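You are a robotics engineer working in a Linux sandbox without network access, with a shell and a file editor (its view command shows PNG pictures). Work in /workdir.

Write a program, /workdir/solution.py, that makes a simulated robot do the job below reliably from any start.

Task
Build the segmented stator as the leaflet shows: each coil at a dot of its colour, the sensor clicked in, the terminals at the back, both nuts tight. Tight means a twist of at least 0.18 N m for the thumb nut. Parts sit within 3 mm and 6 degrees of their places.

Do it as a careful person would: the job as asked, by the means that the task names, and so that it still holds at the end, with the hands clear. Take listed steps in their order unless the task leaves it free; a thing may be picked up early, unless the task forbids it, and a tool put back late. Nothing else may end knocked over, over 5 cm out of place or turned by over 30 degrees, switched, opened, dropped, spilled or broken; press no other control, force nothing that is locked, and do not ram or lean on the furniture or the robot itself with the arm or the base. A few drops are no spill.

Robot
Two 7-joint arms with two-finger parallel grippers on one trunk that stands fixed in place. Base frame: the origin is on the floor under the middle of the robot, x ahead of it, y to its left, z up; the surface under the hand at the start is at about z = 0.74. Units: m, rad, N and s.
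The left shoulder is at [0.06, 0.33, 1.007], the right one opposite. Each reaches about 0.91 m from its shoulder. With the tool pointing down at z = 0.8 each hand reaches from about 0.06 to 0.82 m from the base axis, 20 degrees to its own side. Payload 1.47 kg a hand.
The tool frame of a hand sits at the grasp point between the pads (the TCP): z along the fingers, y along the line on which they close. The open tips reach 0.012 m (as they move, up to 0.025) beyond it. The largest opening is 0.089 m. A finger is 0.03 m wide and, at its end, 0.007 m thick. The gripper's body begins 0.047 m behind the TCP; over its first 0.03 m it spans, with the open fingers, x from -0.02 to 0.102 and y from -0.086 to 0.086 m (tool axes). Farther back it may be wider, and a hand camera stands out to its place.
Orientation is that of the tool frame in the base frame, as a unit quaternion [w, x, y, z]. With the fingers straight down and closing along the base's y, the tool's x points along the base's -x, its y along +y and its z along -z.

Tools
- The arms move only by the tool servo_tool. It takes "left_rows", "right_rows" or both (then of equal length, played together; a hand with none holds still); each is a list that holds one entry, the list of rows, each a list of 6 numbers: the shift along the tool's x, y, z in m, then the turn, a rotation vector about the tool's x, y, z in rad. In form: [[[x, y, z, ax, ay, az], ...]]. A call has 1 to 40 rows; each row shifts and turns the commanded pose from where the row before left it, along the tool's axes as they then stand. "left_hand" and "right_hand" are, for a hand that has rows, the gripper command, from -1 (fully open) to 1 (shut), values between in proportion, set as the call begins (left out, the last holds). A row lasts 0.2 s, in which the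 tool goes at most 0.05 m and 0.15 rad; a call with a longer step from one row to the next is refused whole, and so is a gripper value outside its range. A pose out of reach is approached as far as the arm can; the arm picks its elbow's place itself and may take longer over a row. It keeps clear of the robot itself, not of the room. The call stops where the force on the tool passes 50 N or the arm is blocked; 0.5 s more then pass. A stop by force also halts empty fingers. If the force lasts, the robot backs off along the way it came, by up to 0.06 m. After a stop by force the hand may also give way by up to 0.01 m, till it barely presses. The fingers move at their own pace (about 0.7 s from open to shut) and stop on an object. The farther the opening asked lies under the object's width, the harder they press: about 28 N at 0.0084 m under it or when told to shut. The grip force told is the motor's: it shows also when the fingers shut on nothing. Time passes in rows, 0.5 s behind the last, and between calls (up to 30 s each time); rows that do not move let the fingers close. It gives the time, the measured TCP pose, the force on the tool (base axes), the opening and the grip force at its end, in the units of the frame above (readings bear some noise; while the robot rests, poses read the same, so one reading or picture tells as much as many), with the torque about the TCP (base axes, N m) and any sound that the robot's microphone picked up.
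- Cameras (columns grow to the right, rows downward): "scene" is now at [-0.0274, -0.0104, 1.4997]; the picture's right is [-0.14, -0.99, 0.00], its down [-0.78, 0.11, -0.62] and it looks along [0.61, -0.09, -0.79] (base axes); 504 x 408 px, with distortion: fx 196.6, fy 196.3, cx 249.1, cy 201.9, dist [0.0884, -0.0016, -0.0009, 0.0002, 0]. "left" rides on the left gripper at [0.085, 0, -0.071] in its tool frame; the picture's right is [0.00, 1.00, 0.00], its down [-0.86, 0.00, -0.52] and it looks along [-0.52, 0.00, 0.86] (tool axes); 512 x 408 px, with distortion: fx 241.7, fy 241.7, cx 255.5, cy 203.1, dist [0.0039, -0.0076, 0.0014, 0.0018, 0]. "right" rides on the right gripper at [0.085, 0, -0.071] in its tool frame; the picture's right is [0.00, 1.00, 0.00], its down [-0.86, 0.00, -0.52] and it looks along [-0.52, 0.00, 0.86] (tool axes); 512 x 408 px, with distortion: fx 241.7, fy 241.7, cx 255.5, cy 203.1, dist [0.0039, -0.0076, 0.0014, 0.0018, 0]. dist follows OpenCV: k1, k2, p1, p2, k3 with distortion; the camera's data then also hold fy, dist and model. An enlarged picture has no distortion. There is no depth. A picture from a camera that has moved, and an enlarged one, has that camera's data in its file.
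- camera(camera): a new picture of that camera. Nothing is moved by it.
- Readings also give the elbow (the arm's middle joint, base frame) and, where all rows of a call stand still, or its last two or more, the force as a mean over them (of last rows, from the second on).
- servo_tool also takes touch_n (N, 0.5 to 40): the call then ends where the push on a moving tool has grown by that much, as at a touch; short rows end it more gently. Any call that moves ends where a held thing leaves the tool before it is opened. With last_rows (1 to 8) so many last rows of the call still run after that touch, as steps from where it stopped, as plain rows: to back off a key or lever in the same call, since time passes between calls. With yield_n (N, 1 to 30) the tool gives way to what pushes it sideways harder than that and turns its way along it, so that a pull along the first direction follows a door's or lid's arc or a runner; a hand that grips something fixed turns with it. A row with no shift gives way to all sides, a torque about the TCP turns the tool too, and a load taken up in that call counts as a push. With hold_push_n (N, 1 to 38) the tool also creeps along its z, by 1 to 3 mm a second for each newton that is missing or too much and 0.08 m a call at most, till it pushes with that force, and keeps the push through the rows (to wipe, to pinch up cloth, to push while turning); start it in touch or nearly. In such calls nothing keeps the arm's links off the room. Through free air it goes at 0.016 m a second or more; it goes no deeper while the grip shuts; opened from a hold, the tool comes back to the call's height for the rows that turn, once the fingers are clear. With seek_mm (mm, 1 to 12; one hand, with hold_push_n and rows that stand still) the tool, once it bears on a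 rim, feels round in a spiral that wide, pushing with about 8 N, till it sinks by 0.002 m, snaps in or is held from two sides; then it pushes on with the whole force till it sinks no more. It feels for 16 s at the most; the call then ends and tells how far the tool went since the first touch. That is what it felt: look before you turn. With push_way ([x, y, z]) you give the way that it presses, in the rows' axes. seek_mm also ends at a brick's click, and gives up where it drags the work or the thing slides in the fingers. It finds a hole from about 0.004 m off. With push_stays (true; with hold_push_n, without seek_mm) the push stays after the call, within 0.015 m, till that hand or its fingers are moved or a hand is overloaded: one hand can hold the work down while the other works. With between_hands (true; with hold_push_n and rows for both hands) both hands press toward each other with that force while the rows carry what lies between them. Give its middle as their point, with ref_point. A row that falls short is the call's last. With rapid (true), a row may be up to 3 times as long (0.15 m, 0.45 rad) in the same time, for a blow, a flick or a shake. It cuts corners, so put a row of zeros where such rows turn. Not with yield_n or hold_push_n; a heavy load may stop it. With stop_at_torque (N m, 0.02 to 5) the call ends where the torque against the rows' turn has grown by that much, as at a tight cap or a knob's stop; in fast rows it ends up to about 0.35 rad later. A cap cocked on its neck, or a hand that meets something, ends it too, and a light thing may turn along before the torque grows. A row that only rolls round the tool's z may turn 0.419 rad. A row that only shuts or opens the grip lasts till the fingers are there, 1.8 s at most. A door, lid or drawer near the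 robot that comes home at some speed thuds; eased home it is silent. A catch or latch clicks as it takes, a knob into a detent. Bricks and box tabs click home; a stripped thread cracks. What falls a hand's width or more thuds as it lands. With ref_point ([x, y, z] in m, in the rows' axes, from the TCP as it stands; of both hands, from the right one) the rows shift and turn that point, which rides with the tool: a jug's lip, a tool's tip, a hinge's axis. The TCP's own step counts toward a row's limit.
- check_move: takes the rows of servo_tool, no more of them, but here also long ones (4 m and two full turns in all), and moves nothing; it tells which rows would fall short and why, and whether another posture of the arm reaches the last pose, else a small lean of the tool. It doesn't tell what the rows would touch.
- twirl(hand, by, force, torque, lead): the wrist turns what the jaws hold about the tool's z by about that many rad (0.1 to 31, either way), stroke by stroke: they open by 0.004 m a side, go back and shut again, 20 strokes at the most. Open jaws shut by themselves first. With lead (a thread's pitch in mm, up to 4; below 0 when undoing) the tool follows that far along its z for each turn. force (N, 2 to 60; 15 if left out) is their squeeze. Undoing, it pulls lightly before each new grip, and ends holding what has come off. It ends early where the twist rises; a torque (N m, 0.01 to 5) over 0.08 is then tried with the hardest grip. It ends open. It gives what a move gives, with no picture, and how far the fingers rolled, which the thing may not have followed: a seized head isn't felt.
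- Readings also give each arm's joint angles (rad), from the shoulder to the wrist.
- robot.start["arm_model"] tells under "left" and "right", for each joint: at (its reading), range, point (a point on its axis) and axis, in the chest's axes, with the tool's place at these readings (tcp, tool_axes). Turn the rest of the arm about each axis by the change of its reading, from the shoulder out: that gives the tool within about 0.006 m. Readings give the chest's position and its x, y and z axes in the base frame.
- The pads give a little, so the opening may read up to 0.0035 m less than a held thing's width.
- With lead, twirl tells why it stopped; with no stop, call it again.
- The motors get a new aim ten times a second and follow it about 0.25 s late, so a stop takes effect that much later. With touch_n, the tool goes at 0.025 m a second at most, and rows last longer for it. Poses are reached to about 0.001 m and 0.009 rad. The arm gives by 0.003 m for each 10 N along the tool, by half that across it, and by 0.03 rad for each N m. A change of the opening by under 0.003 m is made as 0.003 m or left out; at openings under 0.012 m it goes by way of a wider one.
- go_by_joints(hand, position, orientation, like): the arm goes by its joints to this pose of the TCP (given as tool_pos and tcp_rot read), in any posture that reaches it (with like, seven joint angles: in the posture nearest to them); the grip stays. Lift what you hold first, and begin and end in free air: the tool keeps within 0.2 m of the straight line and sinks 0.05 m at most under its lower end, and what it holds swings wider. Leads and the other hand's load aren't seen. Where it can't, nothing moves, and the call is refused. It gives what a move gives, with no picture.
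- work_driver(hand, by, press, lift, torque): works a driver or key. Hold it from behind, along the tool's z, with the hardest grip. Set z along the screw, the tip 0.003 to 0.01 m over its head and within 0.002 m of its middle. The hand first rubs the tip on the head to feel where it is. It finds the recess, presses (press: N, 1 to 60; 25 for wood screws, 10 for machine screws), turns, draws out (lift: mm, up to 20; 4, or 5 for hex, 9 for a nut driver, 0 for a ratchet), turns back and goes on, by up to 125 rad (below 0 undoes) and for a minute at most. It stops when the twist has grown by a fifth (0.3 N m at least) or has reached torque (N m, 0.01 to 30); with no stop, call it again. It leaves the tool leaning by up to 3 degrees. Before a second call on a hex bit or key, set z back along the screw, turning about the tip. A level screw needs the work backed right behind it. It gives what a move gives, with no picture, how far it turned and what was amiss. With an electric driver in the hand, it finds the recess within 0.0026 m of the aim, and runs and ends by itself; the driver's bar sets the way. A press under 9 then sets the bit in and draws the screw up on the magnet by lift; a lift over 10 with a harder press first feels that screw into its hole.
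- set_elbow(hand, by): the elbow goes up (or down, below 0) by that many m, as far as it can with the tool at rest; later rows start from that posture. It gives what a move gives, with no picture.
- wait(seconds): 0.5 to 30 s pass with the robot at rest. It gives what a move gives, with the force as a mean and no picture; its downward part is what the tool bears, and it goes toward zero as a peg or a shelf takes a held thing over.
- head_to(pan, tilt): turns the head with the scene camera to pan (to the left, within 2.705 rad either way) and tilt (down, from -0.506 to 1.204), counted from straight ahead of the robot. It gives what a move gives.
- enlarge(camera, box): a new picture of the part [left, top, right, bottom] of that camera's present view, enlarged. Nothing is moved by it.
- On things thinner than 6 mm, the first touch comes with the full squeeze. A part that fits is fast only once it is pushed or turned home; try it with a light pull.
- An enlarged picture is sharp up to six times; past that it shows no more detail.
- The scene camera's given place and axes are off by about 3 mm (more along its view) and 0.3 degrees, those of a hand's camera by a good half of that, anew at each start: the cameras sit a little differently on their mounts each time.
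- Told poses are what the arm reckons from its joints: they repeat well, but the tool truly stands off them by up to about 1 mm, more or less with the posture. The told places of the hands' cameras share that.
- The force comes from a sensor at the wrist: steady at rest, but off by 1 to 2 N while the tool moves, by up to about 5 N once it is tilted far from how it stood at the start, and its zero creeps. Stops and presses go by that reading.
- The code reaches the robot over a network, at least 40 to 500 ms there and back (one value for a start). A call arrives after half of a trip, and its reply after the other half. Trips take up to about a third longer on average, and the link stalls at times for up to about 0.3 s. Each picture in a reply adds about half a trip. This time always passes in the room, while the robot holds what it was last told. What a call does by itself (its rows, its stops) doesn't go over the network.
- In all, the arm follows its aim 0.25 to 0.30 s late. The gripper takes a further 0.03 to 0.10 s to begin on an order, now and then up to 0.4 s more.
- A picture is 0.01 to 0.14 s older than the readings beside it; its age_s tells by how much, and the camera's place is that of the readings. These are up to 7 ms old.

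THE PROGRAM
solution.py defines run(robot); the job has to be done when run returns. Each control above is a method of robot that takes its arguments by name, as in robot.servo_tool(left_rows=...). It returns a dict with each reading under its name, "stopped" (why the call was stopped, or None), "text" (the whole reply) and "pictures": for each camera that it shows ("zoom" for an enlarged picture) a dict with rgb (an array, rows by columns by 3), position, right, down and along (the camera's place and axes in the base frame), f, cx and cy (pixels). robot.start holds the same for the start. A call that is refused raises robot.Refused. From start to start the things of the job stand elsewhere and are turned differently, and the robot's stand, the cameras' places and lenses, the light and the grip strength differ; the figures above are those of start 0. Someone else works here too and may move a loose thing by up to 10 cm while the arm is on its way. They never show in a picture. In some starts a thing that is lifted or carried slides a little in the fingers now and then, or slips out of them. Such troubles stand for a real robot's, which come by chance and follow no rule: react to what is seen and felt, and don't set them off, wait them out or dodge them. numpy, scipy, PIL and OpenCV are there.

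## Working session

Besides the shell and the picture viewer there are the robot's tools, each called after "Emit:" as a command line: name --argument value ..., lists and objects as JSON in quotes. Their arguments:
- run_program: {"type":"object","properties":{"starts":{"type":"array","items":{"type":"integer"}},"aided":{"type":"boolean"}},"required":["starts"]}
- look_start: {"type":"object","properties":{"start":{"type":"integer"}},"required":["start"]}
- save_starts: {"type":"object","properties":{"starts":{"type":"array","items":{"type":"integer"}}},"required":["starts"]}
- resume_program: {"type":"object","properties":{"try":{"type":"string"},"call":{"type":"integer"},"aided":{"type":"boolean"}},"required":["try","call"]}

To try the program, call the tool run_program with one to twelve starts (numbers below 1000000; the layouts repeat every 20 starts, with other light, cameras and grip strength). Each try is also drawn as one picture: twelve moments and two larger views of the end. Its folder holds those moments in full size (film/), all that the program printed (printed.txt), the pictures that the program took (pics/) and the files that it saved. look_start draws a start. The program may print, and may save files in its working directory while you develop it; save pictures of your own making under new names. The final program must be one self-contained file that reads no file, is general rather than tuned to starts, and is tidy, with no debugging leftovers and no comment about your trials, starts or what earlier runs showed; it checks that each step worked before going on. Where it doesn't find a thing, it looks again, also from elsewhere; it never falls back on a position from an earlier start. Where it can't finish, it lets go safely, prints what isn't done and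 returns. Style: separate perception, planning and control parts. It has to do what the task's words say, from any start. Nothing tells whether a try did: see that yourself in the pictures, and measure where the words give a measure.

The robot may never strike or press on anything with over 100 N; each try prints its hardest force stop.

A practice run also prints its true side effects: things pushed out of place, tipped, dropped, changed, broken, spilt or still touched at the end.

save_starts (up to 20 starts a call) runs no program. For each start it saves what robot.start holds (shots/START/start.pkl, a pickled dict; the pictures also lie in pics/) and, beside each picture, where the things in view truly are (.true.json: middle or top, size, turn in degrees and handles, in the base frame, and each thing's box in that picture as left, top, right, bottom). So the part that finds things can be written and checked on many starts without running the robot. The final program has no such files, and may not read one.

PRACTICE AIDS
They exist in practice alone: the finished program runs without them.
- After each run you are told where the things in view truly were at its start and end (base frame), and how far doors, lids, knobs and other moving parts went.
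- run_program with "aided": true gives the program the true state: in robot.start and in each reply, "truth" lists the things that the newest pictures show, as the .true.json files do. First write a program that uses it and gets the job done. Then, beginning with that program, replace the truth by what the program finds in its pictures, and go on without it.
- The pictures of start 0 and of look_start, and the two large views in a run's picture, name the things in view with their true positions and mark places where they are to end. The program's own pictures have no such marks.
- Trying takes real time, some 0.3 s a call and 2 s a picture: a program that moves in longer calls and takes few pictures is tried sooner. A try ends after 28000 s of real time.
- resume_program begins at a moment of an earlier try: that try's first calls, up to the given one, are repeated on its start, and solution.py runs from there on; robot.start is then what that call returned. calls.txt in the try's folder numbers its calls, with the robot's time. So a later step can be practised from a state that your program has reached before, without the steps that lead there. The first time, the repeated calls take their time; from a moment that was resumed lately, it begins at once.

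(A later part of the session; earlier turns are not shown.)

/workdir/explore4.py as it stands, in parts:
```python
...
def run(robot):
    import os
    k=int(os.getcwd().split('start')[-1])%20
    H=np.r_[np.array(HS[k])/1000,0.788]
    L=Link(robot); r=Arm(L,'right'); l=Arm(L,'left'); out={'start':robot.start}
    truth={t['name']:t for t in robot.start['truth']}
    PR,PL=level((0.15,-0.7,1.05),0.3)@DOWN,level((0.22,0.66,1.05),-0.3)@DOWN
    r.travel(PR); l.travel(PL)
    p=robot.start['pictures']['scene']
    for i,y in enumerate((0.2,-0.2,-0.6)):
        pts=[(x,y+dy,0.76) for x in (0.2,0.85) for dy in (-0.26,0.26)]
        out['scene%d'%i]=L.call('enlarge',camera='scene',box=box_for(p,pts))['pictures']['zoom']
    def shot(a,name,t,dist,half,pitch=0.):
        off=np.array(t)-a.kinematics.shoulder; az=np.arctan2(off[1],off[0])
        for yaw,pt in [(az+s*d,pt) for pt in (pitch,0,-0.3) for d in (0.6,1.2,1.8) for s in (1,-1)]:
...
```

Emit:
run_program --starts '[4,6,17,5]' --aided true

```text
start 4: the program ran to its end; ended at 40 s after 22 calls; force stops 0; side effects: none; picture: runs/008_start4/film.png
truly, at the start (base frame, m): red coil segment middle [0.403, 0.376, 0.77], turned 5.0 degrees; red coil segment middle [0.407, 0.318, 0.77], turned 8.0 degrees; yellow coil segment middle [0.458, 0.381, 0.77], turned 2.0 degrees; yellow coil segment middle [0.463, 0.323, 0.77], turned 5.0 degrees; blue coil segment middle [0.514, 0.386, 0.77], turned -1.0 degrees; blue coil segment middle [0.519, 0.328, 0.77], turned 2.0 degrees; red coil segment middle [0.412, 0.261, 0.77], turned 11.0 degrees; red coil segment middle [0.417, 0.203, 0.77], turned 14.0 degrees; yellow coil segment middle [0.468, 0.265, 0.77], turned 8.0 degrees; yellow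 coil segment middle [0.473, 0.207, 0.77], turned 11.0 degrees; blue coil segment middle [0.524, 0.27, 0.77], turned 5.0 degrees; blue coil segment middle [0.529, 0.212, 0.77], turned 8.0 degrees; black bus ring middle [0.424, -0.233, 0.756], turned -88.0 degrees; red bus ring middle [0.402, -0.488, 0.763], turned 136.0 degrees; yellow bus ring middle [0.623, -0.145, 0.768], turned -131.0 degrees; blue bus ring middle [0.642, -0.35, 0.763], turned -95.0 degrees
truly, at the end (base frame, m): red coil segment middle [0.403, 0.376, 0.77], turned 5.0 degrees; red coil segment middle [0.407, 0.318, 0.77], turned 8.0 degrees; yellow coil segment middle [0.458, 0.381, 0.77], turned 2.0 degrees; yellow coil segment middle [0.463, 0.323, 0.77], turned 5.0 degrees; blue coil segment middle [0.514, 0.386, 0.77], turned -1.0 degrees; blue coil segment middle [0.519, 0.328, 0.77], turned 2.0 degrees; red coil segment middle [0.412, 0.261, 0.77], turned 11.0 degrees; red coil segment middle [0.417, 0.203, 0.77], turned 14.0 degrees; yellow coil segment middle [0.468, 0.265, 0.77], turned 8.0 degrees; yellow coil segment middle [0.473, 0.207, 0.77], turned 11.0 degrees; blue coil segment middle [0.524, 0.27, 0.77], turned 5.0 degrees; blue coil segment middle [0.529, 0.212, 0.77], turned 8.0 degrees; black bus ring middle [0.424, -0.233, 0.756], turned -88.0 degrees; red bus ring middle [0.402, -0.488, 0.763], turned 136.0 degrees; yellow bus ring middle [0.623, -0.145, 0.768], turned -131.0 degrees; blue bus ring middle [0.642, -0.35, 0.763], turned -95.0 degrees

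start 6: the program ran to its end; ended at 36 s after 22 calls; force stops 0; side effects: none; picture: runs/008_start6/film.png
truly, at the start (base frame, m): red coil segment middle [0.363, 0.204, 0.77], turned -3.0 degrees; red coil segment middle [0.36, 0.146, 0.77], turned 0.0 degrees; yellow coil segment middle [0.418, 0.201, 0.77], turned -6.0 degrees; yellow coil segment middle [0.416, 0.143, 0.77], turned -3.0 degrees; blue coil segment middle [0.474, 0.199, 0.77], turned -9.0 degrees; blue coil segment middle [0.472, 0.141, 0.77], turned -6.0 degrees; red coil segment middle [0.357, 0.088, 0.77], turned 3.0 degrees; red coil segment middle [0.355, 0.03, 0.77], turned 6.0 degrees; yellow coil segment middle [0.413, 0.085, 0.77], turned 0.0 degrees; yellow coil segment middle [0.411, 0.027, 0.77], turned 3.0 degrees; blue coil segment middle [0.469, 0.083, 0.77], turned -3.0 degrees; blue coil segment middle [0.467, 0.025, 0.77], turned 0.0 degrees; black bus ring middle [0.419, -0.368, 0.756], turned -86.0 degrees; red bus ring middle [0.412, -0.59, 0.768], turned 103.0 degrees; yellow bus ring middle [0.628, -0.303, 0.764], turned -95.0 degrees; blue bus ring middle [0.602, -0.627, 0.762], turned 100.0 degrees
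truly, at the end (base frame, m): red coil segment middle [0.363, 0.204, 0.77], turned -3.0 degrees; red coil segment middle [0.36, 0.146, 0.77], turned 0.0 degrees; yellow coil segment middle [0.418, 0.201, 0.77], turned -6.0 degrees; yellow coil segment middle [0.416, 0.143, 0.77], turned -3.0 degrees; blue coil segment middle [0.474, 0.199, 0.77], turned -9.0 degrees; blue coil segment middle [0.472, 0.141, 0.77], turned -6.0 degrees; red coil segment middle [0.357, 0.088, 0.77], turned 3.0 degrees; red coil segment middle [0.355, 0.03, 0.77], turned 6.0 degrees; yellow coil segment middle [0.413, 0.085, 0.77], turned 0.0 degrees; yellow coil segment middle [0.411, 0.027, 0.77], turned 3.0 degrees; blue coil segment middle [0.469, 0.083, 0.77], turned -3.0 degrees; blue coil segment middle [0.467, 0.025, 0.77], turned 0.0 degrees; black bus ring middle [0.419, -0.368, 0.756], turned -86.0 degrees; red bus ring middle [0.412, -0.59, 0.768], turned 103.0 degrees; yellow bus ring middle [0.628, -0.303, 0.764], turned -95.0 degrees; blue bus ring middle [0.602, -0.627, 0.762], turned 100.0 degrees

start 17: the program ran to its end; ended at 42 s after 22 calls; force stops 0; side effects: none; picture: runs/008_start17/film.png
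truly, at the start (base frame, m): red coil segment middle [0.421, 0.313, 0.77], turned -5.0 degrees; red coil segment middle [0.417, 0.255, 0.77], turned -2.0 degrees; yellow coil segment middle [0.477, 0.309, 0.77], turned -8.0 degrees; yellow coil segment middle [0.472, 0.251, 0.77], turned -5.0 degrees; blue coil segment middle [0.533, 0.304, 0.77], turned -11.0 degrees; blue coil segment middle [0.528, 0.246, 0.77], turned -8.0 degrees; red coil segment middle [0.412, 0.198, 0.77], turned 1.0 degrees; red coil segment middle [0.407, 0.14, 0.77], turned 4.0 degrees; yellow coil segment middle [0.468, 0.193, 0.77], turned -2.0 degrees; yellow coil segment middle [0.463, 0.135, 0.77], turned 1.0 degrees; blue coil segment middle [0.524, 0.189, 0.77], turned -5.0 degrees; blue coil segment middle [0.519, 0.131, 0.77], turned -2.0 degrees; black bus ring middle [0.435, -0.302, 0.756], turned -88.0 degrees; red bus ring middle [0.423, -0.506, 0.768], turned -164.0 degrees; yellow bus ring middle [0.624, -0.246, 0.766], turned -16.0 degrees; blue bus ring middle [0.673, -0.547, 0.763], turned 29.0 degrees
truly, at the end (base frame, m): red coil segment middle [0.421, 0.313, 0.77], turned -5.0 degrees; red coil segment middle [0.417, 0.255, 0.77], turned -2.0 degrees; yellow coil segment middle [0.477, 0.309, 0.77], turned -8.0 degrees; yellow coil segment middle [0.472, 0.251, 0.77], turned -5.0 degrees; blue coil segment middle [0.533, 0.304, 0.77], turned -11.0 degrees; blue coil segment middle [0.528, 0.246, 0.77], turned -8.0 degrees; red coil segment middle [0.412, 0.198, 0.77], turned 1.0 degrees; red coil segment middle [0.407, 0.14, 0.77], turned 4.0 degrees; yellow coil segment middle [0.468, 0.193, 0.77], turned -2.0 degrees; yellow coil segment middle [0.463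, 0.135, 0.77], turned 1.0 degrees; blue coil segment middle [0.524, 0.189, 0.77], turned -5.0 degrees; blue coil segment middle [0.519, 0.131, 0.77], turned -2.0 degrees; black bus ring middle [0.435, -0.302, 0.756], turned -88.0 degrees; red bus ring middle [0.423, -0.506, 0.768], turned -164.0 degrees; yellow bus ring middle [0.624, -0.246, 0.766], turned -16.0 degrees; blue bus ring middle [0.673, -0.547, 0.763], turned 29.0 degrees

start 5: the program ran to its end; ended at 31 s after 22 calls; force stops 0; side effects: none; picture: runs/008_start5/film.png
truly, at the start (base frame, m): red coil segment middle [0.337, 0.303, 0.77], turned 6.0 degrees; red coil segment middle [0.343, 0.246, 0.77], turned 9.0 degrees; yellow coil segment middle [0.392, 0.309, 0.77], turned 3.0 degrees; yellow coil segment middle [0.399, 0.252, 0.77], turned 6.0 degrees; blue coil segment middle [0.448, 0.315, 0.77], turned 0.0 degrees; blue coil segment middle [0.454, 0.258, 0.77], turned 3.0 degrees; red coil segment middle [0.349, 0.188, 0.77], turned 12.0 degrees; red coil segment middle [0.356, 0.13, 0.77], turned 15.0 degrees; yellow coil segment middle [0.405, 0.194, 0.77], turned 9.0 degrees; yellow coil segment middle [0.411, 0.136, 0.77], turned 12.0 degrees; blue coil segment middle [0.461, 0.2, 0.77], turned 6.0 degrees; blue coil segment middle [0.467, 0.142, 0.77], turned 9.0 degrees; black bus ring middle [0.424, -0.315, 0.756], turned -86.0 degrees; red bus ring middle [0.47, -0.553, 0.764], turned 1.0 degrees; yellow bus ring middle [0.619, -0.265, 0.765], turned 99.0 degrees; blue bus ring middle [0.678, -0.546, 0.763], turned 22.0 degrees
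truly, at the end (base frame, m): red coil segment middle [0.337, 0.303, 0.77], turned 6.0 degrees; red coil segment middle [0.343, 0.246, 0.77], turned 9.0 degrees; yellow coil segment middle [0.392, 0.309, 0.77], turned 3.0 degrees; yellow coil segment middle [0.399, 0.252, 0.77], turned 6.0 degrees; blue coil segment middle [0.448, 0.315, 0.77], turned 0.0 degrees; blue coil segment middle [0.454, 0.258, 0.77], turned 3.0 degrees; red coil segment middle [0.349, 0.188, 0.77], turned 12.0 degrees; red coil segment middle [0.356, 0.13, 0.77], turned 15.0 degrees; yellow coil segment middle [0.405, 0.194, 0.77], turned 9.0 degrees; yellow coil segment middle [0.411, 0.136, 0.77], turned 12.0 degrees; blue coil segment middle [0.461, 0.2, 0.77], turned 6.0 degrees; blue coil segment middle [0.467, 0.142, 0.77], turned 9.0 degrees; black bus ring middle [0.424, -0.315, 0.756], turned -86.0 degrees; red bus ring middle [0.47, -0.553, 0.764], turned 1.0 degrees; yellow bus ring middle [0.619, -0.265, 0.765], turned 99.0 degrees; blue bus ring middle [0.678, -0.546, 0.763], turned 22.0 degrees
```

```bash
cd /workdir; ls data; python3 - <<'EOF'
import pickle,cv2,numpy as np
rows=[]
for k in (4,6,17,5):
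    d=pickle.load(open(f'data/s{k}.pkl','rb'))
    rows.append(np.hstack([cv2.resize(d[n]['rgb'][...,::-1],(500,400)) for n in ('scene0','scene1','scene2','front')]))
cv2.imwrite('my/a.png',np.vstack(rows))
EOF
```

```text
s17.pkl
s4.pkl
s5.pkl
s6.pkl
```

View /workdir/my/a.png

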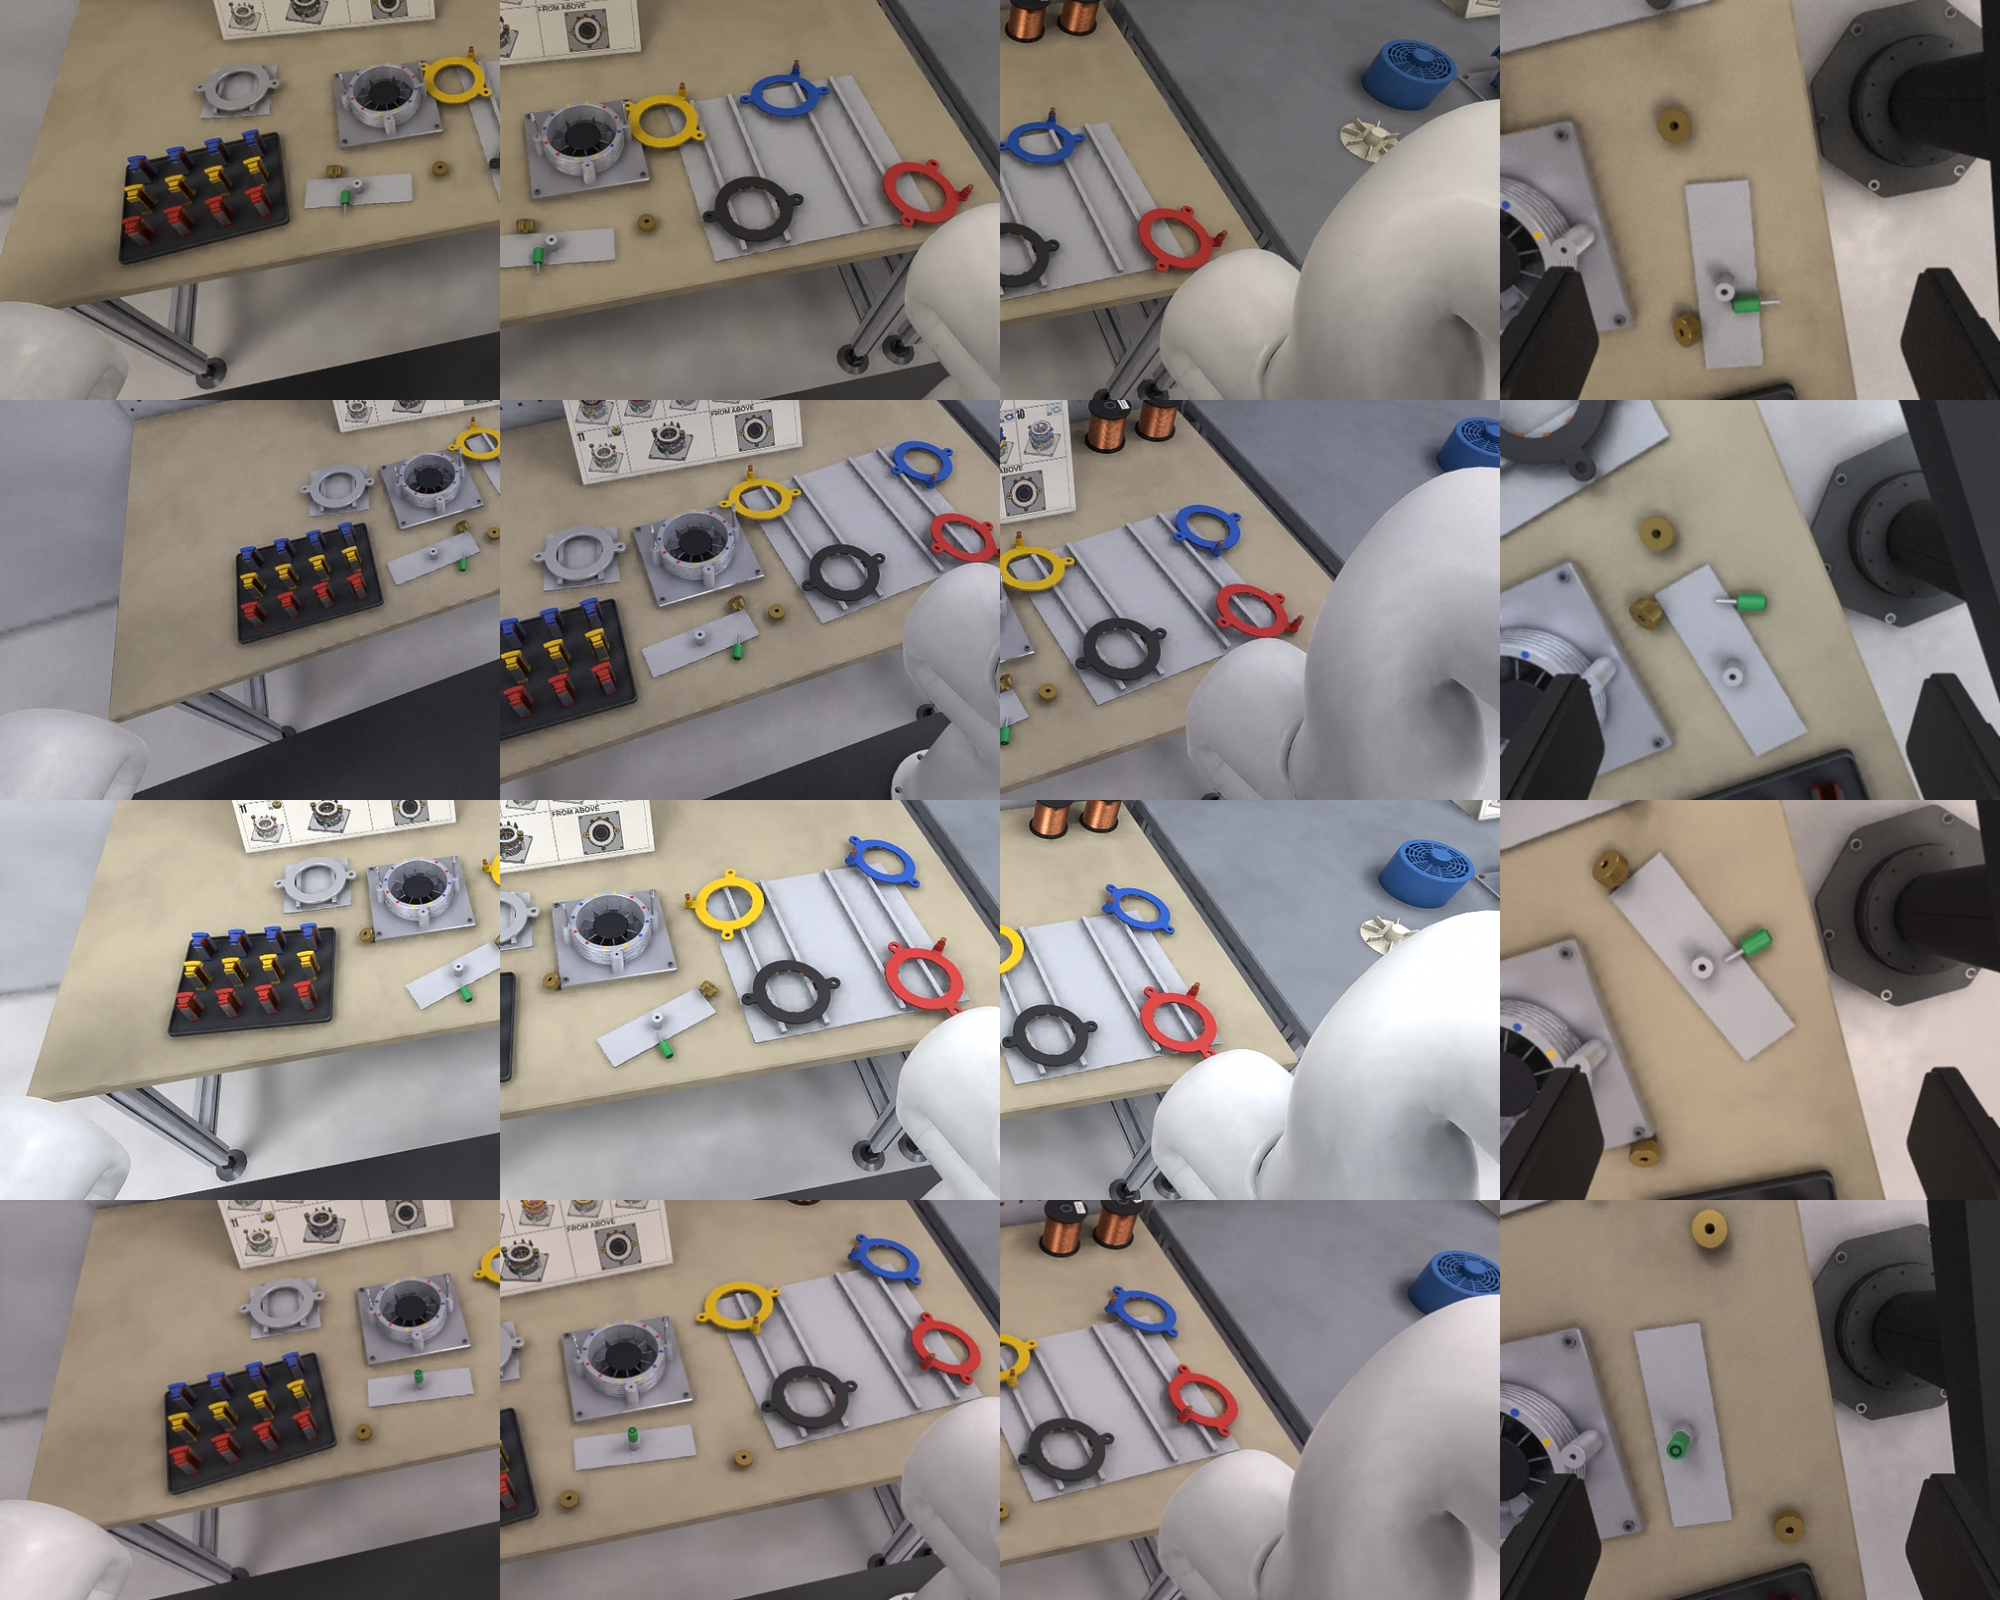

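```bash
cd /workdir
sed -i 's/level((0.15,-0.7,1.05),0.3)/level((0.0,-0.86,1.02),0.0)/; s/level((0.22,0.66,1.05),-0.3)/level((0.15,0.75,1.05),-0.3)/' explore4.py; cat src/a_head.py src/e_kin.py src/g_ctrl.py explore4.py > solution.py
```

```text
(no output)
```

Emit:
run_program --starts '[0,1,2,3,8,10,11,14]' --aided true

```text
start 0: the program ran to its end; ended at 40 s after 22 calls; force stops 0; side effects: none; picture: runs/009_start0/film.png
truly, at the start (base frame, m): red coil segment middle [0.438, 0.334, 0.77], turned 0.0 degrees; red coil segment middle [0.437, 0.276, 0.77], turned 3.0 degrees; yellow coil segment middle [0.494, 0.333, 0.77], turned -3.0 degrees; yellow coil segment middle [0.493, 0.275, 0.77], turned 0.0 degrees; blue coil segment middle [0.55, 0.333, 0.77], turned -6.0 degrees; blue coil segment middle [0.549, 0.275, 0.77], turned -3.0 degrees; red coil segment middle [0.437, 0.218, 0.77], turned 6.0 degrees; red coil segment middle [0.437, 0.16, 0.77], turned 9.0 degrees; yellow coil segment middle [0.493, 0.217, 0.77], turned 3.0 degrees; yellow coil segment middle [0.493, 0.159, 0.77], turned 6.0 degrees; blue coil segment middle [0.549, 0.217, 0.77], turned 0.0 degrees; blue coil segment middle [0.549, 0.159, 0.77], turned 3.0 degrees; black bus ring middle [0.514, -0.223, 0.756], turned -85.0 degrees; red bus ring middle [0.494, -0.413, 0.768], turned -129.0 degrees; yellow bus ring middle [0.682, -0.207, 0.768], turned -85.0 degrees; blue bus ring middle [0.726, -0.485, 0.762], turned 95.0 degrees
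truly, at the end (base frame, m): red coil segment middle [0.438, 0.334, 0.77], turned 0.0 degrees; red coil segment middle [0.437, 0.276, 0.77], turned 3.0 degrees; yellow coil segment middle [0.494, 0.333, 0.77], turned -3.0 degrees; yellow coil segment middle [0.493, 0.275, 0.77], turned 0.0 degrees; blue coil segment middle [0.55, 0.333, 0.77], turned -6.0 degrees; blue coil segment middle [0.549, 0.275, 0.77], turned -3.0 degrees; red coil segment middle [0.437, 0.218, 0.77], turned 6.0 degrees; red coil segment middle [0.437, 0.16, 0.77], turned 9.0 degrees; yellow coil segment middle [0.493, 0.217, 0.77], turned 3.0 degrees; yellow coil segment middle [0.493, 0.159, 0.77], turned 6.0 degrees; blue coil segment middle [0.549, 0.217, 0.77], turned 0.0 degrees; blue coil segment middle [0.549, 0.159, 0.77], turned 3.0 degrees; black bus ring middle [0.514, -0.223, 0.756], turned -85.0 degrees; red bus ring middle [0.494, -0.413, 0.768], turned -129.0 degrees; yellow bus ring middle [0.682, -0.207, 0.768], turned -85.0 degrees; blue bus ring middle [0.726, -0.485, 0.762], turned 95.0 degrees

start 1: the program ran to its end; ended at 39 s after 22 calls; force stops 0; side effects: none; picture: runs/009_start1/film.png
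truly, at the start (base frame, m): red coil segment middle [0.274, 0.238, 0.77], turned -7.0 degrees; red coil segment middle [0.267, 0.18, 0.77], turned -4.0 degrees; yellow coil segment middle [0.329, 0.231, 0.77], turned -10.0 degrees; yellow coil segment middle [0.322, 0.174, 0.77], turned -7.0 degrees; blue coil segment middle [0.385, 0.224, 0.77], turned -13.0 degrees; blue coil segment middle [0.378, 0.167, 0.77], turned -10.0 degrees; red coil segment middle [0.259, 0.123, 0.77], turned -1.0 degrees; red coil segment middle [0.252, 0.065, 0.77], turned 2.0 degrees; yellow coil segment middle [0.315, 0.116, 0.77], turned -4.0 degrees; yellow coil segment middle [0.308, 0.058, 0.77], turned -1.0 degrees; blue coil segment middle [0.371, 0.109, 0.77], turned -7.0 degrees; blue coil segment middle [0.364, 0.052, 0.77], turned -4.0 degrees; black bus ring middle [0.276, -0.376, 0.756], turned -83.0 degrees; red bus ring middle [0.347, -0.549, 0.768], turned 48.0 degrees; yellow bus ring middle [0.509, -0.217, 0.764], turned -105.0 degrees; blue bus ring middle [0.551, -0.55, 0.763], turned -148.0 degrees
truly, at the end (base frame, m): red coil segment middle [0.274, 0.238, 0.77], turned -7.0 degrees; red coil segment middle [0.267, 0.18, 0.77], turned -4.0 degrees; yellow coil segment middle [0.329, 0.231, 0.77], turned -10.0 degrees; yellow coil segment middle [0.322, 0.174, 0.77], turned -7.0 degrees; blue coil segment middle [0.385, 0.224, 0.77], turned -13.0 degrees; blue coil segment middle [0.378, 0.167, 0.77], turned -10.0 degrees; red coil segment middle [0.259, 0.123, 0.77], turned -1.0 degrees; red coil segment middle [0.252, 0.065, 0.77], turned 2.0 degrees; yellow coil segment middle [0.315, 0.116, 0.77], turned -4.0 degrees; yellow coil segment middle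 [0.308, 0.058, 0.77], turned -1.0 degrees; blue coil segment middle [0.371, 0.109, 0.77], turned -7.0 degrees; blue coil segment middle [0.364, 0.052, 0.77], turned -4.0 degrees; black bus ring middle [0.276, -0.376, 0.756], turned -83.0 degrees; red bus ring middle [0.347, -0.549, 0.768], turned 48.0 degrees; yellow bus ring middle [0.509, -0.217, 0.764], turned -105.0 degrees; blue bus ring middle [0.551, -0.55, 0.763], turned -148.0 degrees

start 2: the program ran to its end; ended at 30 s after 22 calls; force stops 0; side effects: none; picture: runs/009_start2/film.png
truly, at the start (base frame, m): red coil segment middle [0.412, 0.385, 0.77], turned -7.0 degrees; red coil segment middle [0.405, 0.328, 0.77], turned -4.0 degrees; yellow coil segment middle [0.467, 0.378, 0.77], turned -10.0 degrees; yellow coil segment middle [0.46, 0.321, 0.77], turned -7.0 degrees; blue coil segment middle [0.523, 0.372, 0.77], turned -13.0 degrees; blue coil segment middle [0.516, 0.314, 0.77], turned -10.0 degrees; red coil segment middle [0.398, 0.27, 0.77], turned -1.0 degrees; red coil segment middle [0.391, 0.212, 0.77], turned 2.0 degrees; yellow coil segment middle [0.453, 0.263, 0.77], turned -4.0 degrees; yellow coil segment middle [0.446, 0.206, 0.77], turned -1.0 degrees; blue coil segment middle [0.509, 0.256, 0.77], turned -7.0 degrees; blue coil segment middle [0.502, 0.199, 0.77], turned -4.0 degrees; black bus ring middle [0.428, -0.241, 0.756], turned -93.0 degrees; red bus ring middle [0.404, -0.504, 0.762], turned -136.0 degrees; yellow bus ring middle [0.681, -0.222, 0.763], turned -13.0 degrees; blue bus ring middle [0.631, -0.464, 0.763], turned -25.0 degrees
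truly, at the end (base frame, m): red coil segment middle [0.412, 0.385, 0.77], turned -7.0 degrees; red coil segment middle [0.405, 0.328, 0.77], turned -4.0 degrees; yellow coil segment middle [0.467, 0.378, 0.77], turned -10.0 degrees; yellow coil segment middle [0.46, 0.321, 0.77], turned -7.0 degrees; blue coil segment middle [0.523, 0.372, 0.77], turned -13.0 degrees; blue coil segment middle [0.516, 0.314, 0.77], turned -10.0 degrees; red coil segment middle [0.398, 0.27, 0.77], turned -1.0 degrees; red coil segment middle [0.391, 0.212, 0.77], turned 2.0 degrees; yellow coil segment middle [0.453, 0.263, 0.77], turned -4.0 degrees; yellow coil segment middle [0.446, 0.206, 0.77], turned -1.0 degrees; blue coil segment middle [0.509, 0.256, 0.77], turned -7.0 degrees; blue coil segment middle [0.502, 0.199, 0.77], turned -4.0 degrees; black bus ring middle [0.428, -0.241, 0.756], turned -93.0 degrees; red bus ring middle [0.404, -0.504, 0.762], turned -136.0 degrees; yellow bus ring middle [0.681, -0.222, 0.763], turned -13.0 degrees; blue bus ring middle [0.631, -0.464, 0.763], turned -25.0 degrees

start 3: the program ran to its end; ended at 42 s after 22 calls; force stops 0; side effects: none; picture: runs/009_start3/film.png
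truly, at the start (base frame, m): red coil segment middle [0.332, 0.261, 0.77], turned 1.0 degrees; red coil segment middle [0.333, 0.203, 0.77], turned 4.0 degrees; yellow coil segment middle [0.388, 0.262, 0.77], turned -2.0 degrees; yellow coil segment middle [0.389, 0.204, 0.77], turned 1.0 degrees; blue coil segment middle [0.444, 0.263, 0.77], turned -5.0 degrees; blue coil segment middle [0.445, 0.205, 0.77], turned -2.0 degrees; red coil segment middle [0.334, 0.145, 0.77], turned 7.0 degrees; red coil segment middle [0.335, 0.087, 0.77], turned 10.0 degrees; yellow coil segment middle [0.39, 0.146, 0.77], turned 4.0 degrees; yellow coil segment middle [0.391, 0.088, 0.77], turned 7.0 degrees; blue coil segment middle [0.446, 0.147, 0.77], turned 1.0 degrees; blue coil segment middle [0.447, 0.089, 0.77], turned 4.0 degrees; black bus ring middle [0.463, -0.285, 0.756], turned -93.0 degrees; red bus ring middle [0.448, -0.493, 0.768], turned -45.0 degrees; yellow bus ring middle [0.613, -0.168, 0.764], turned -14.0 degrees; blue bus ring middle [0.685, -0.468, 0.766], turned 164.0 degrees
truly, at the end (base frame, m): red coil segment middle [0.332, 0.261, 0.77], turned 1.0 degrees; red coil segment middle [0.333, 0.203, 0.77], turned 4.0 degrees; yellow coil segment middle [0.388, 0.262, 0.77], turned -2.0 degrees; yellow coil segment middle [0.389, 0.204, 0.77], turned 1.0 degrees; blue coil segment middle [0.444, 0.263, 0.77], turned -5.0 degrees; blue coil segment middle [0.445, 0.205, 0.77], turned -2.0 degrees; red coil segment middle [0.334, 0.145, 0.77], turned 7.0 degrees; red coil segment middle [0.335, 0.087, 0.77], turned 10.0 degrees; yellow coil segment middle [0.39, 0.146, 0.77], turned 4.0 degrees; yellow coil segment middle [0.391, 0.088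, 0.77], turned 7.0 degrees; blue coil segment middle [0.446, 0.147, 0.77], turned 1.0 degrees; blue coil segment middle [0.447, 0.089, 0.77], turned 4.0 degrees; black bus ring middle [0.463, -0.285, 0.756], turned -93.0 degrees; red bus ring middle [0.448, -0.493, 0.768], turned -45.0 degrees; yellow bus ring middle [0.613, -0.168, 0.764], turned -14.0 degrees; blue bus ring middle [0.685, -0.468, 0.766], turned 164.0 degrees

start 8: the program ran to its end; ended at 35 s after 22 calls; force stops 0; side effects: none; picture: runs/009_start8/film.png
truly, at the start (base frame, m): red coil segment middle [0.247, 0.151, 0.77], turned 4.0 degrees; red coil segment middle [0.251, 0.093, 0.77], turned 7.0 degrees; yellow coil segment middle [0.303, 0.155, 0.77], turned 1.0 degrees; yellow coil segment middle [0.307, 0.097, 0.77], turned 4.0 degrees; blue coil segment middle [0.359, 0.16, 0.77], turned -2.0 degrees; blue coil segment middle [0.363, 0.102, 0.77], turned 1.0 degrees; red coil segment middle [0.256, 0.035, 0.77], turned 10.0 degrees; red coil segment middle [0.261, -0.023, 0.77], turned 13.0 degrees; yellow coil segment middle [0.312, 0.04, 0.77], turned 7.0 degrees; yellow coil segment middle [0.316, -0.018, 0.77], turned 10.0 degrees; blue coil segment middle [0.368, 0.044, 0.77], turned 4.0 degrees; blue coil segment middle [0.372, -0.014, 0.77], turned 7.0 degrees; black bus ring middle [0.323, -0.452, 0.756], turned -94.0 degrees; red bus ring middle [0.316, -0.632, 0.768], turned -94.0 degrees; yellow bus ring middle [0.534, -0.451, 0.767], turned 162.0 degrees; blue bus ring middle [0.5, -0.743, 0.762], turned 110.0 degrees
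truly, at the end (base frame, m): red coil segment middle [0.247, 0.151, 0.77], turned 4.0 degrees; red coil segment middle [0.251, 0.093, 0.77], turned 7.0 degrees; yellow coil segment middle [0.303, 0.155, 0.77], turned 1.0 degrees; yellow coil segment middle [0.307, 0.097, 0.77], turned 4.0 degrees; blue coil segment middle [0.359, 0.16, 0.77], turned -2.0 degrees; blue coil segment middle [0.363, 0.102, 0.77], turned 1.0 degrees; red coil segment middle [0.256, 0.035, 0.77], turned 10.0 degrees; red coil segment middle [0.261, -0.023, 0.77], turned 13.0 degrees; yellow coil segment middle [0.312, 0.04, 0.77], turned 7.0 degrees; yellow coil segment middle [0.316, -0.018, 0.77], turned 10.0 degrees; blue coil segment middle [0.368, 0.044, 0.77], turned 4.0 degrees; blue coil segment middle [0.372, -0.014, 0.77], turned 7.0 degrees; black bus ring middle [0.323, -0.452, 0.756], turned -94.0 degrees; red bus ring middle [0.316, -0.632, 0.768], turned -94.0 degrees; yellow bus ring middle [0.534, -0.451, 0.767], turned 162.0 degrees; blue bus ring middle [0.5, -0.743, 0.762], turned 110.0 degrees

start 10: the program ran to its end; ended at 40 s after 22 calls; force stops 0; side effects: none; picture: runs/009_start10/film.png
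truly, at the start (base frame, m): red coil segment middle [0.469, 0.217, 0.77], turned -6.0 degrees; red coil segment middle [0.463, 0.16, 0.77], turned -3.0 degrees; yellow coil segment middle [0.524, 0.211, 0.77], turned -9.0 degrees; yellow coil segment middle [0.518, 0.154, 0.77], turned -6.0 degrees; blue coil segment middle [0.58, 0.206, 0.77], turned -12.0 degrees; blue coil segment middle [0.574, 0.148, 0.77], turned -9.0 degrees; red coil segment middle [0.457, 0.102, 0.77], turned 0.0 degrees; red coil segment middle [0.451, 0.044, 0.77], turned 3.0 degrees; yellow coil segment middle [0.512, 0.096, 0.77], turned -3.0 degrees; yellow coil segment middle [0.506, 0.038, 0.77], turned 0.0 degrees; blue coil segment middle [0.568, 0.09, 0.77], turned -6.0 degrees; blue coil segment middle [0.562, 0.033, 0.77], turned -3.0 degrees; black bus ring middle [0.49, -0.413, 0.756], turned -79.0 degrees; red bus ring middle [0.517, -0.639, 0.767], turned 12.0 degrees; yellow bus ring middle [0.727, -0.337, 0.764], turned 134.0 degrees; blue bus ring middle [0.735, -0.592, 0.764], turned 50.0 degrees
truly, at the end (base frame, m): red coil segment middle [0.469, 0.217, 0.77], turned -6.0 degrees; red coil segment middle [0.463, 0.16, 0.77], turned -3.0 degrees; yellow coil segment middle [0.524, 0.211, 0.77], turned -9.0 degrees; yellow coil segment middle [0.518, 0.154, 0.77], turned -6.0 degrees; blue coil segment middle [0.58, 0.206, 0.77], turned -12.0 degrees; blue coil segment middle [0.574, 0.148, 0.77], turned -9.0 degrees; red coil segment middle [0.457, 0.102, 0.77], turned 0.0 degrees; red coil segment middle [0.451, 0.044, 0.77], turned 3.0 degrees; yellow coil segment middle [0.512, 0.096, 0.77], turned -3.0 degrees; yellow coil segment middle [0.506, 0.038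, 0.77], turned 0.0 degrees; blue coil segment middle [0.568, 0.09, 0.77], turned -6.0 degrees; blue coil segment middle [0.562, 0.033, 0.77], turned -3.0 degrees; black bus ring middle [0.49, -0.413, 0.756], turned -79.0 degrees; red bus ring middle [0.517, -0.639, 0.767], turned 12.0 degrees; yellow bus ring middle [0.727, -0.337, 0.764], turned 134.0 degrees; blue bus ring middle [0.735, -0.592, 0.764], turned 50.0 degrees

start 11: the program ran to its end; ended at 35 s after 22 calls; force stops 0; side effects: none; picture: runs/009_start11/film.png
truly, at the start (base frame, m): red coil segment middle [0.246, 0.224, 0.77], turned 5.0 degrees; red coil segment middle [0.251, 0.166, 0.77], turned 8.0 degrees; yellow coil segment middle [0.302, 0.228, 0.77], turned 2.0 degrees; yellow coil segment middle [0.307, 0.171, 0.77], turned 5.0 degrees; blue coil segment middle [0.358, 0.233, 0.77], turned -1.0 degrees; blue coil segment middle [0.362, 0.175, 0.77], turned 2.0 degrees; red coil segment middle [0.255, 0.108, 0.77], turned 11.0 degrees; red coil segment middle [0.26, 0.05, 0.77], turned 14.0 degrees; yellow coil segment middle [0.311, 0.113, 0.77], turned 8.0 degrees; yellow coil segment middle [0.316, 0.055, 0.77], turned 11.0 degrees; blue coil segment middle [0.367, 0.117, 0.77], turned 5.0 degrees; blue coil segment middle [0.372, 0.059, 0.77], turned 8.0 degrees; black bus ring middle [0.344, -0.375, 0.756], turned -98.0 degrees; red bus ring middle [0.262, -0.595, 0.762], turned 137.0 degrees; yellow bus ring middle [0.528, -0.375, 0.768], turned -88.0 degrees; blue bus ring middle [0.544, -0.654, 0.763], turned 67.0 degrees
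truly, at the end (base frame, m): red coil segment middle [0.246, 0.224, 0.77], turned 5.0 degrees; red coil segment middle [0.251, 0.166, 0.77], turned 8.0 degrees; yellow coil segment middle [0.302, 0.228, 0.77], turned 2.0 degrees; yellow coil segment middle [0.307, 0.171, 0.77], turned 5.0 degrees; blue coil segment middle [0.358, 0.233, 0.77], turned -1.0 degrees; blue coil segment middle [0.362, 0.175, 0.77], turned 2.0 degrees; red coil segment middle [0.255, 0.108, 0.77], turned 11.0 degrees; red coil segment middle [0.26, 0.05, 0.77], turned 14.0 degrees; yellow coil segment middle [0.311, 0.113, 0.77], turned 8.0 degrees; yellow coil segment middle [0.316, 0.055, 0.77], turned 11.0 degrees; blue coil segment middle [0.367, 0.117, 0.77], turned 5.0 degrees; blue coil segment middle [0.372, 0.059, 0.77], turned 8.0 degrees; black bus ring middle [0.344, -0.375, 0.756], turned -98.0 degrees; red bus ring middle [0.262, -0.595, 0.762], turned 137.0 degrees; yellow bus ring middle [0.528, -0.375, 0.768], turned -88.0 degrees; blue bus ring middle [0.544, -0.654, 0.763], turned 67.0 degrees

start 14: the program ran to its end; ended at 40 s after 22 calls; force stops 0; side effects: none; picture: runs/009_start14/film.png
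truly, at the start (base frame, m): red coil segment middle [0.296, 0.152, 0.77], turned 5.0 degrees; red coil segment middle [0.301, 0.094, 0.77], turned 8.0 degrees; yellow coil segment middle [0.352, 0.156, 0.77], turned 2.0 degrees; yellow coil segment middle [0.357, 0.098, 0.77], turned 5.0 degrees; blue coil segment middle [0.408, 0.161, 0.77], turned -1.0 degrees; blue coil segment middle [0.413, 0.103, 0.77], turned 2.0 degrees; red coil segment middle [0.306, 0.036, 0.77], turned 11.0 degrees; red coil segment middle [0.311, -0.022, 0.77], turned 14.0 degrees; yellow coil segment middle [0.362, 0.041, 0.77], turned 8.0 degrees; yellow coil segment middle [0.366, -0.017, 0.77], turned 11.0 degrees; blue coil segment middle [0.417, 0.045, 0.77], turned 5.0 degrees; blue coil segment middle [0.422, -0.013, 0.77], turned 8.0 degrees; black bus ring middle [0.368, -0.444, 0.756], turned -92.0 degrees; red bus ring middle [0.332, -0.681, 0.765], turned -79.0 degrees; yellow bus ring middle [0.573, -0.382, 0.763], turned 37.0 degrees; blue bus ring middle [0.518, -0.669, 0.768], turned -109.0 degrees
truly, at the end (base frame, m): red coil segment middle [0.296, 0.152, 0.77], turned 5.0 degrees; red coil segment middle [0.301, 0.094, 0.77], turned 8.0 degrees; yellow coil segment middle [0.352, 0.156, 0.77], turned 2.0 degrees; yellow coil segment middle [0.357, 0.098, 0.77], turned 5.0 degrees; blue coil segment middle [0.408, 0.161, 0.77], turned -1.0 degrees; blue coil segment middle [0.413, 0.103, 0.77], turned 2.0 degrees; red coil segment middle [0.306, 0.036, 0.77], turned 11.0 degrees; red coil segment middle [0.311, -0.022, 0.77], turned 14.0 degrees; yellow coil segment middle [0.362, 0.041, 0.77], turned 8.0 degrees; yellow coil segment middle [0.366, -0.017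, 0.77], turned 11.0 degrees; blue coil segment middle [0.417, 0.045, 0.77], turned 5.0 degrees; blue coil segment middle [0.422, -0.013, 0.77], turned 8.0 degrees; black bus ring middle [0.368, -0.444, 0.756], turned -92.0 degrees; red bus ring middle [0.332, -0.681, 0.765], turned -79.0 degrees; yellow bus ring middle [0.573, -0.382, 0.763], turned 37.0 degrees; blue bus ring middle [0.518, -0.669, 0.768], turned -109.0 degrees
```

```bash
cd /workdir; ls data; python3 - <<'EOF'
import pickle,cv2,numpy as np
rows=[]
for k in (1,8,10,11):
    d=pickle.load(open(f'data/s{k}.pkl','rb'))
    rows.append(np.hstack([cv2.resize(d[n]['rgb'][...,::-1],(400,320),interpolation=cv2.INTER_AREA) for n in ('scene2','red','yellow','grey','tray')]))
cv2.imwrite('my/a.png',np.vstack(rows))
EOF
```

```text
s0.pkl
s1.pkl
s10.pkl
s11.pkl
s14.pkl
s17.pkl
s2.pkl
s3.pkl
s4.pkl
s5.pkl
s6.pkl
s8.pkl
```

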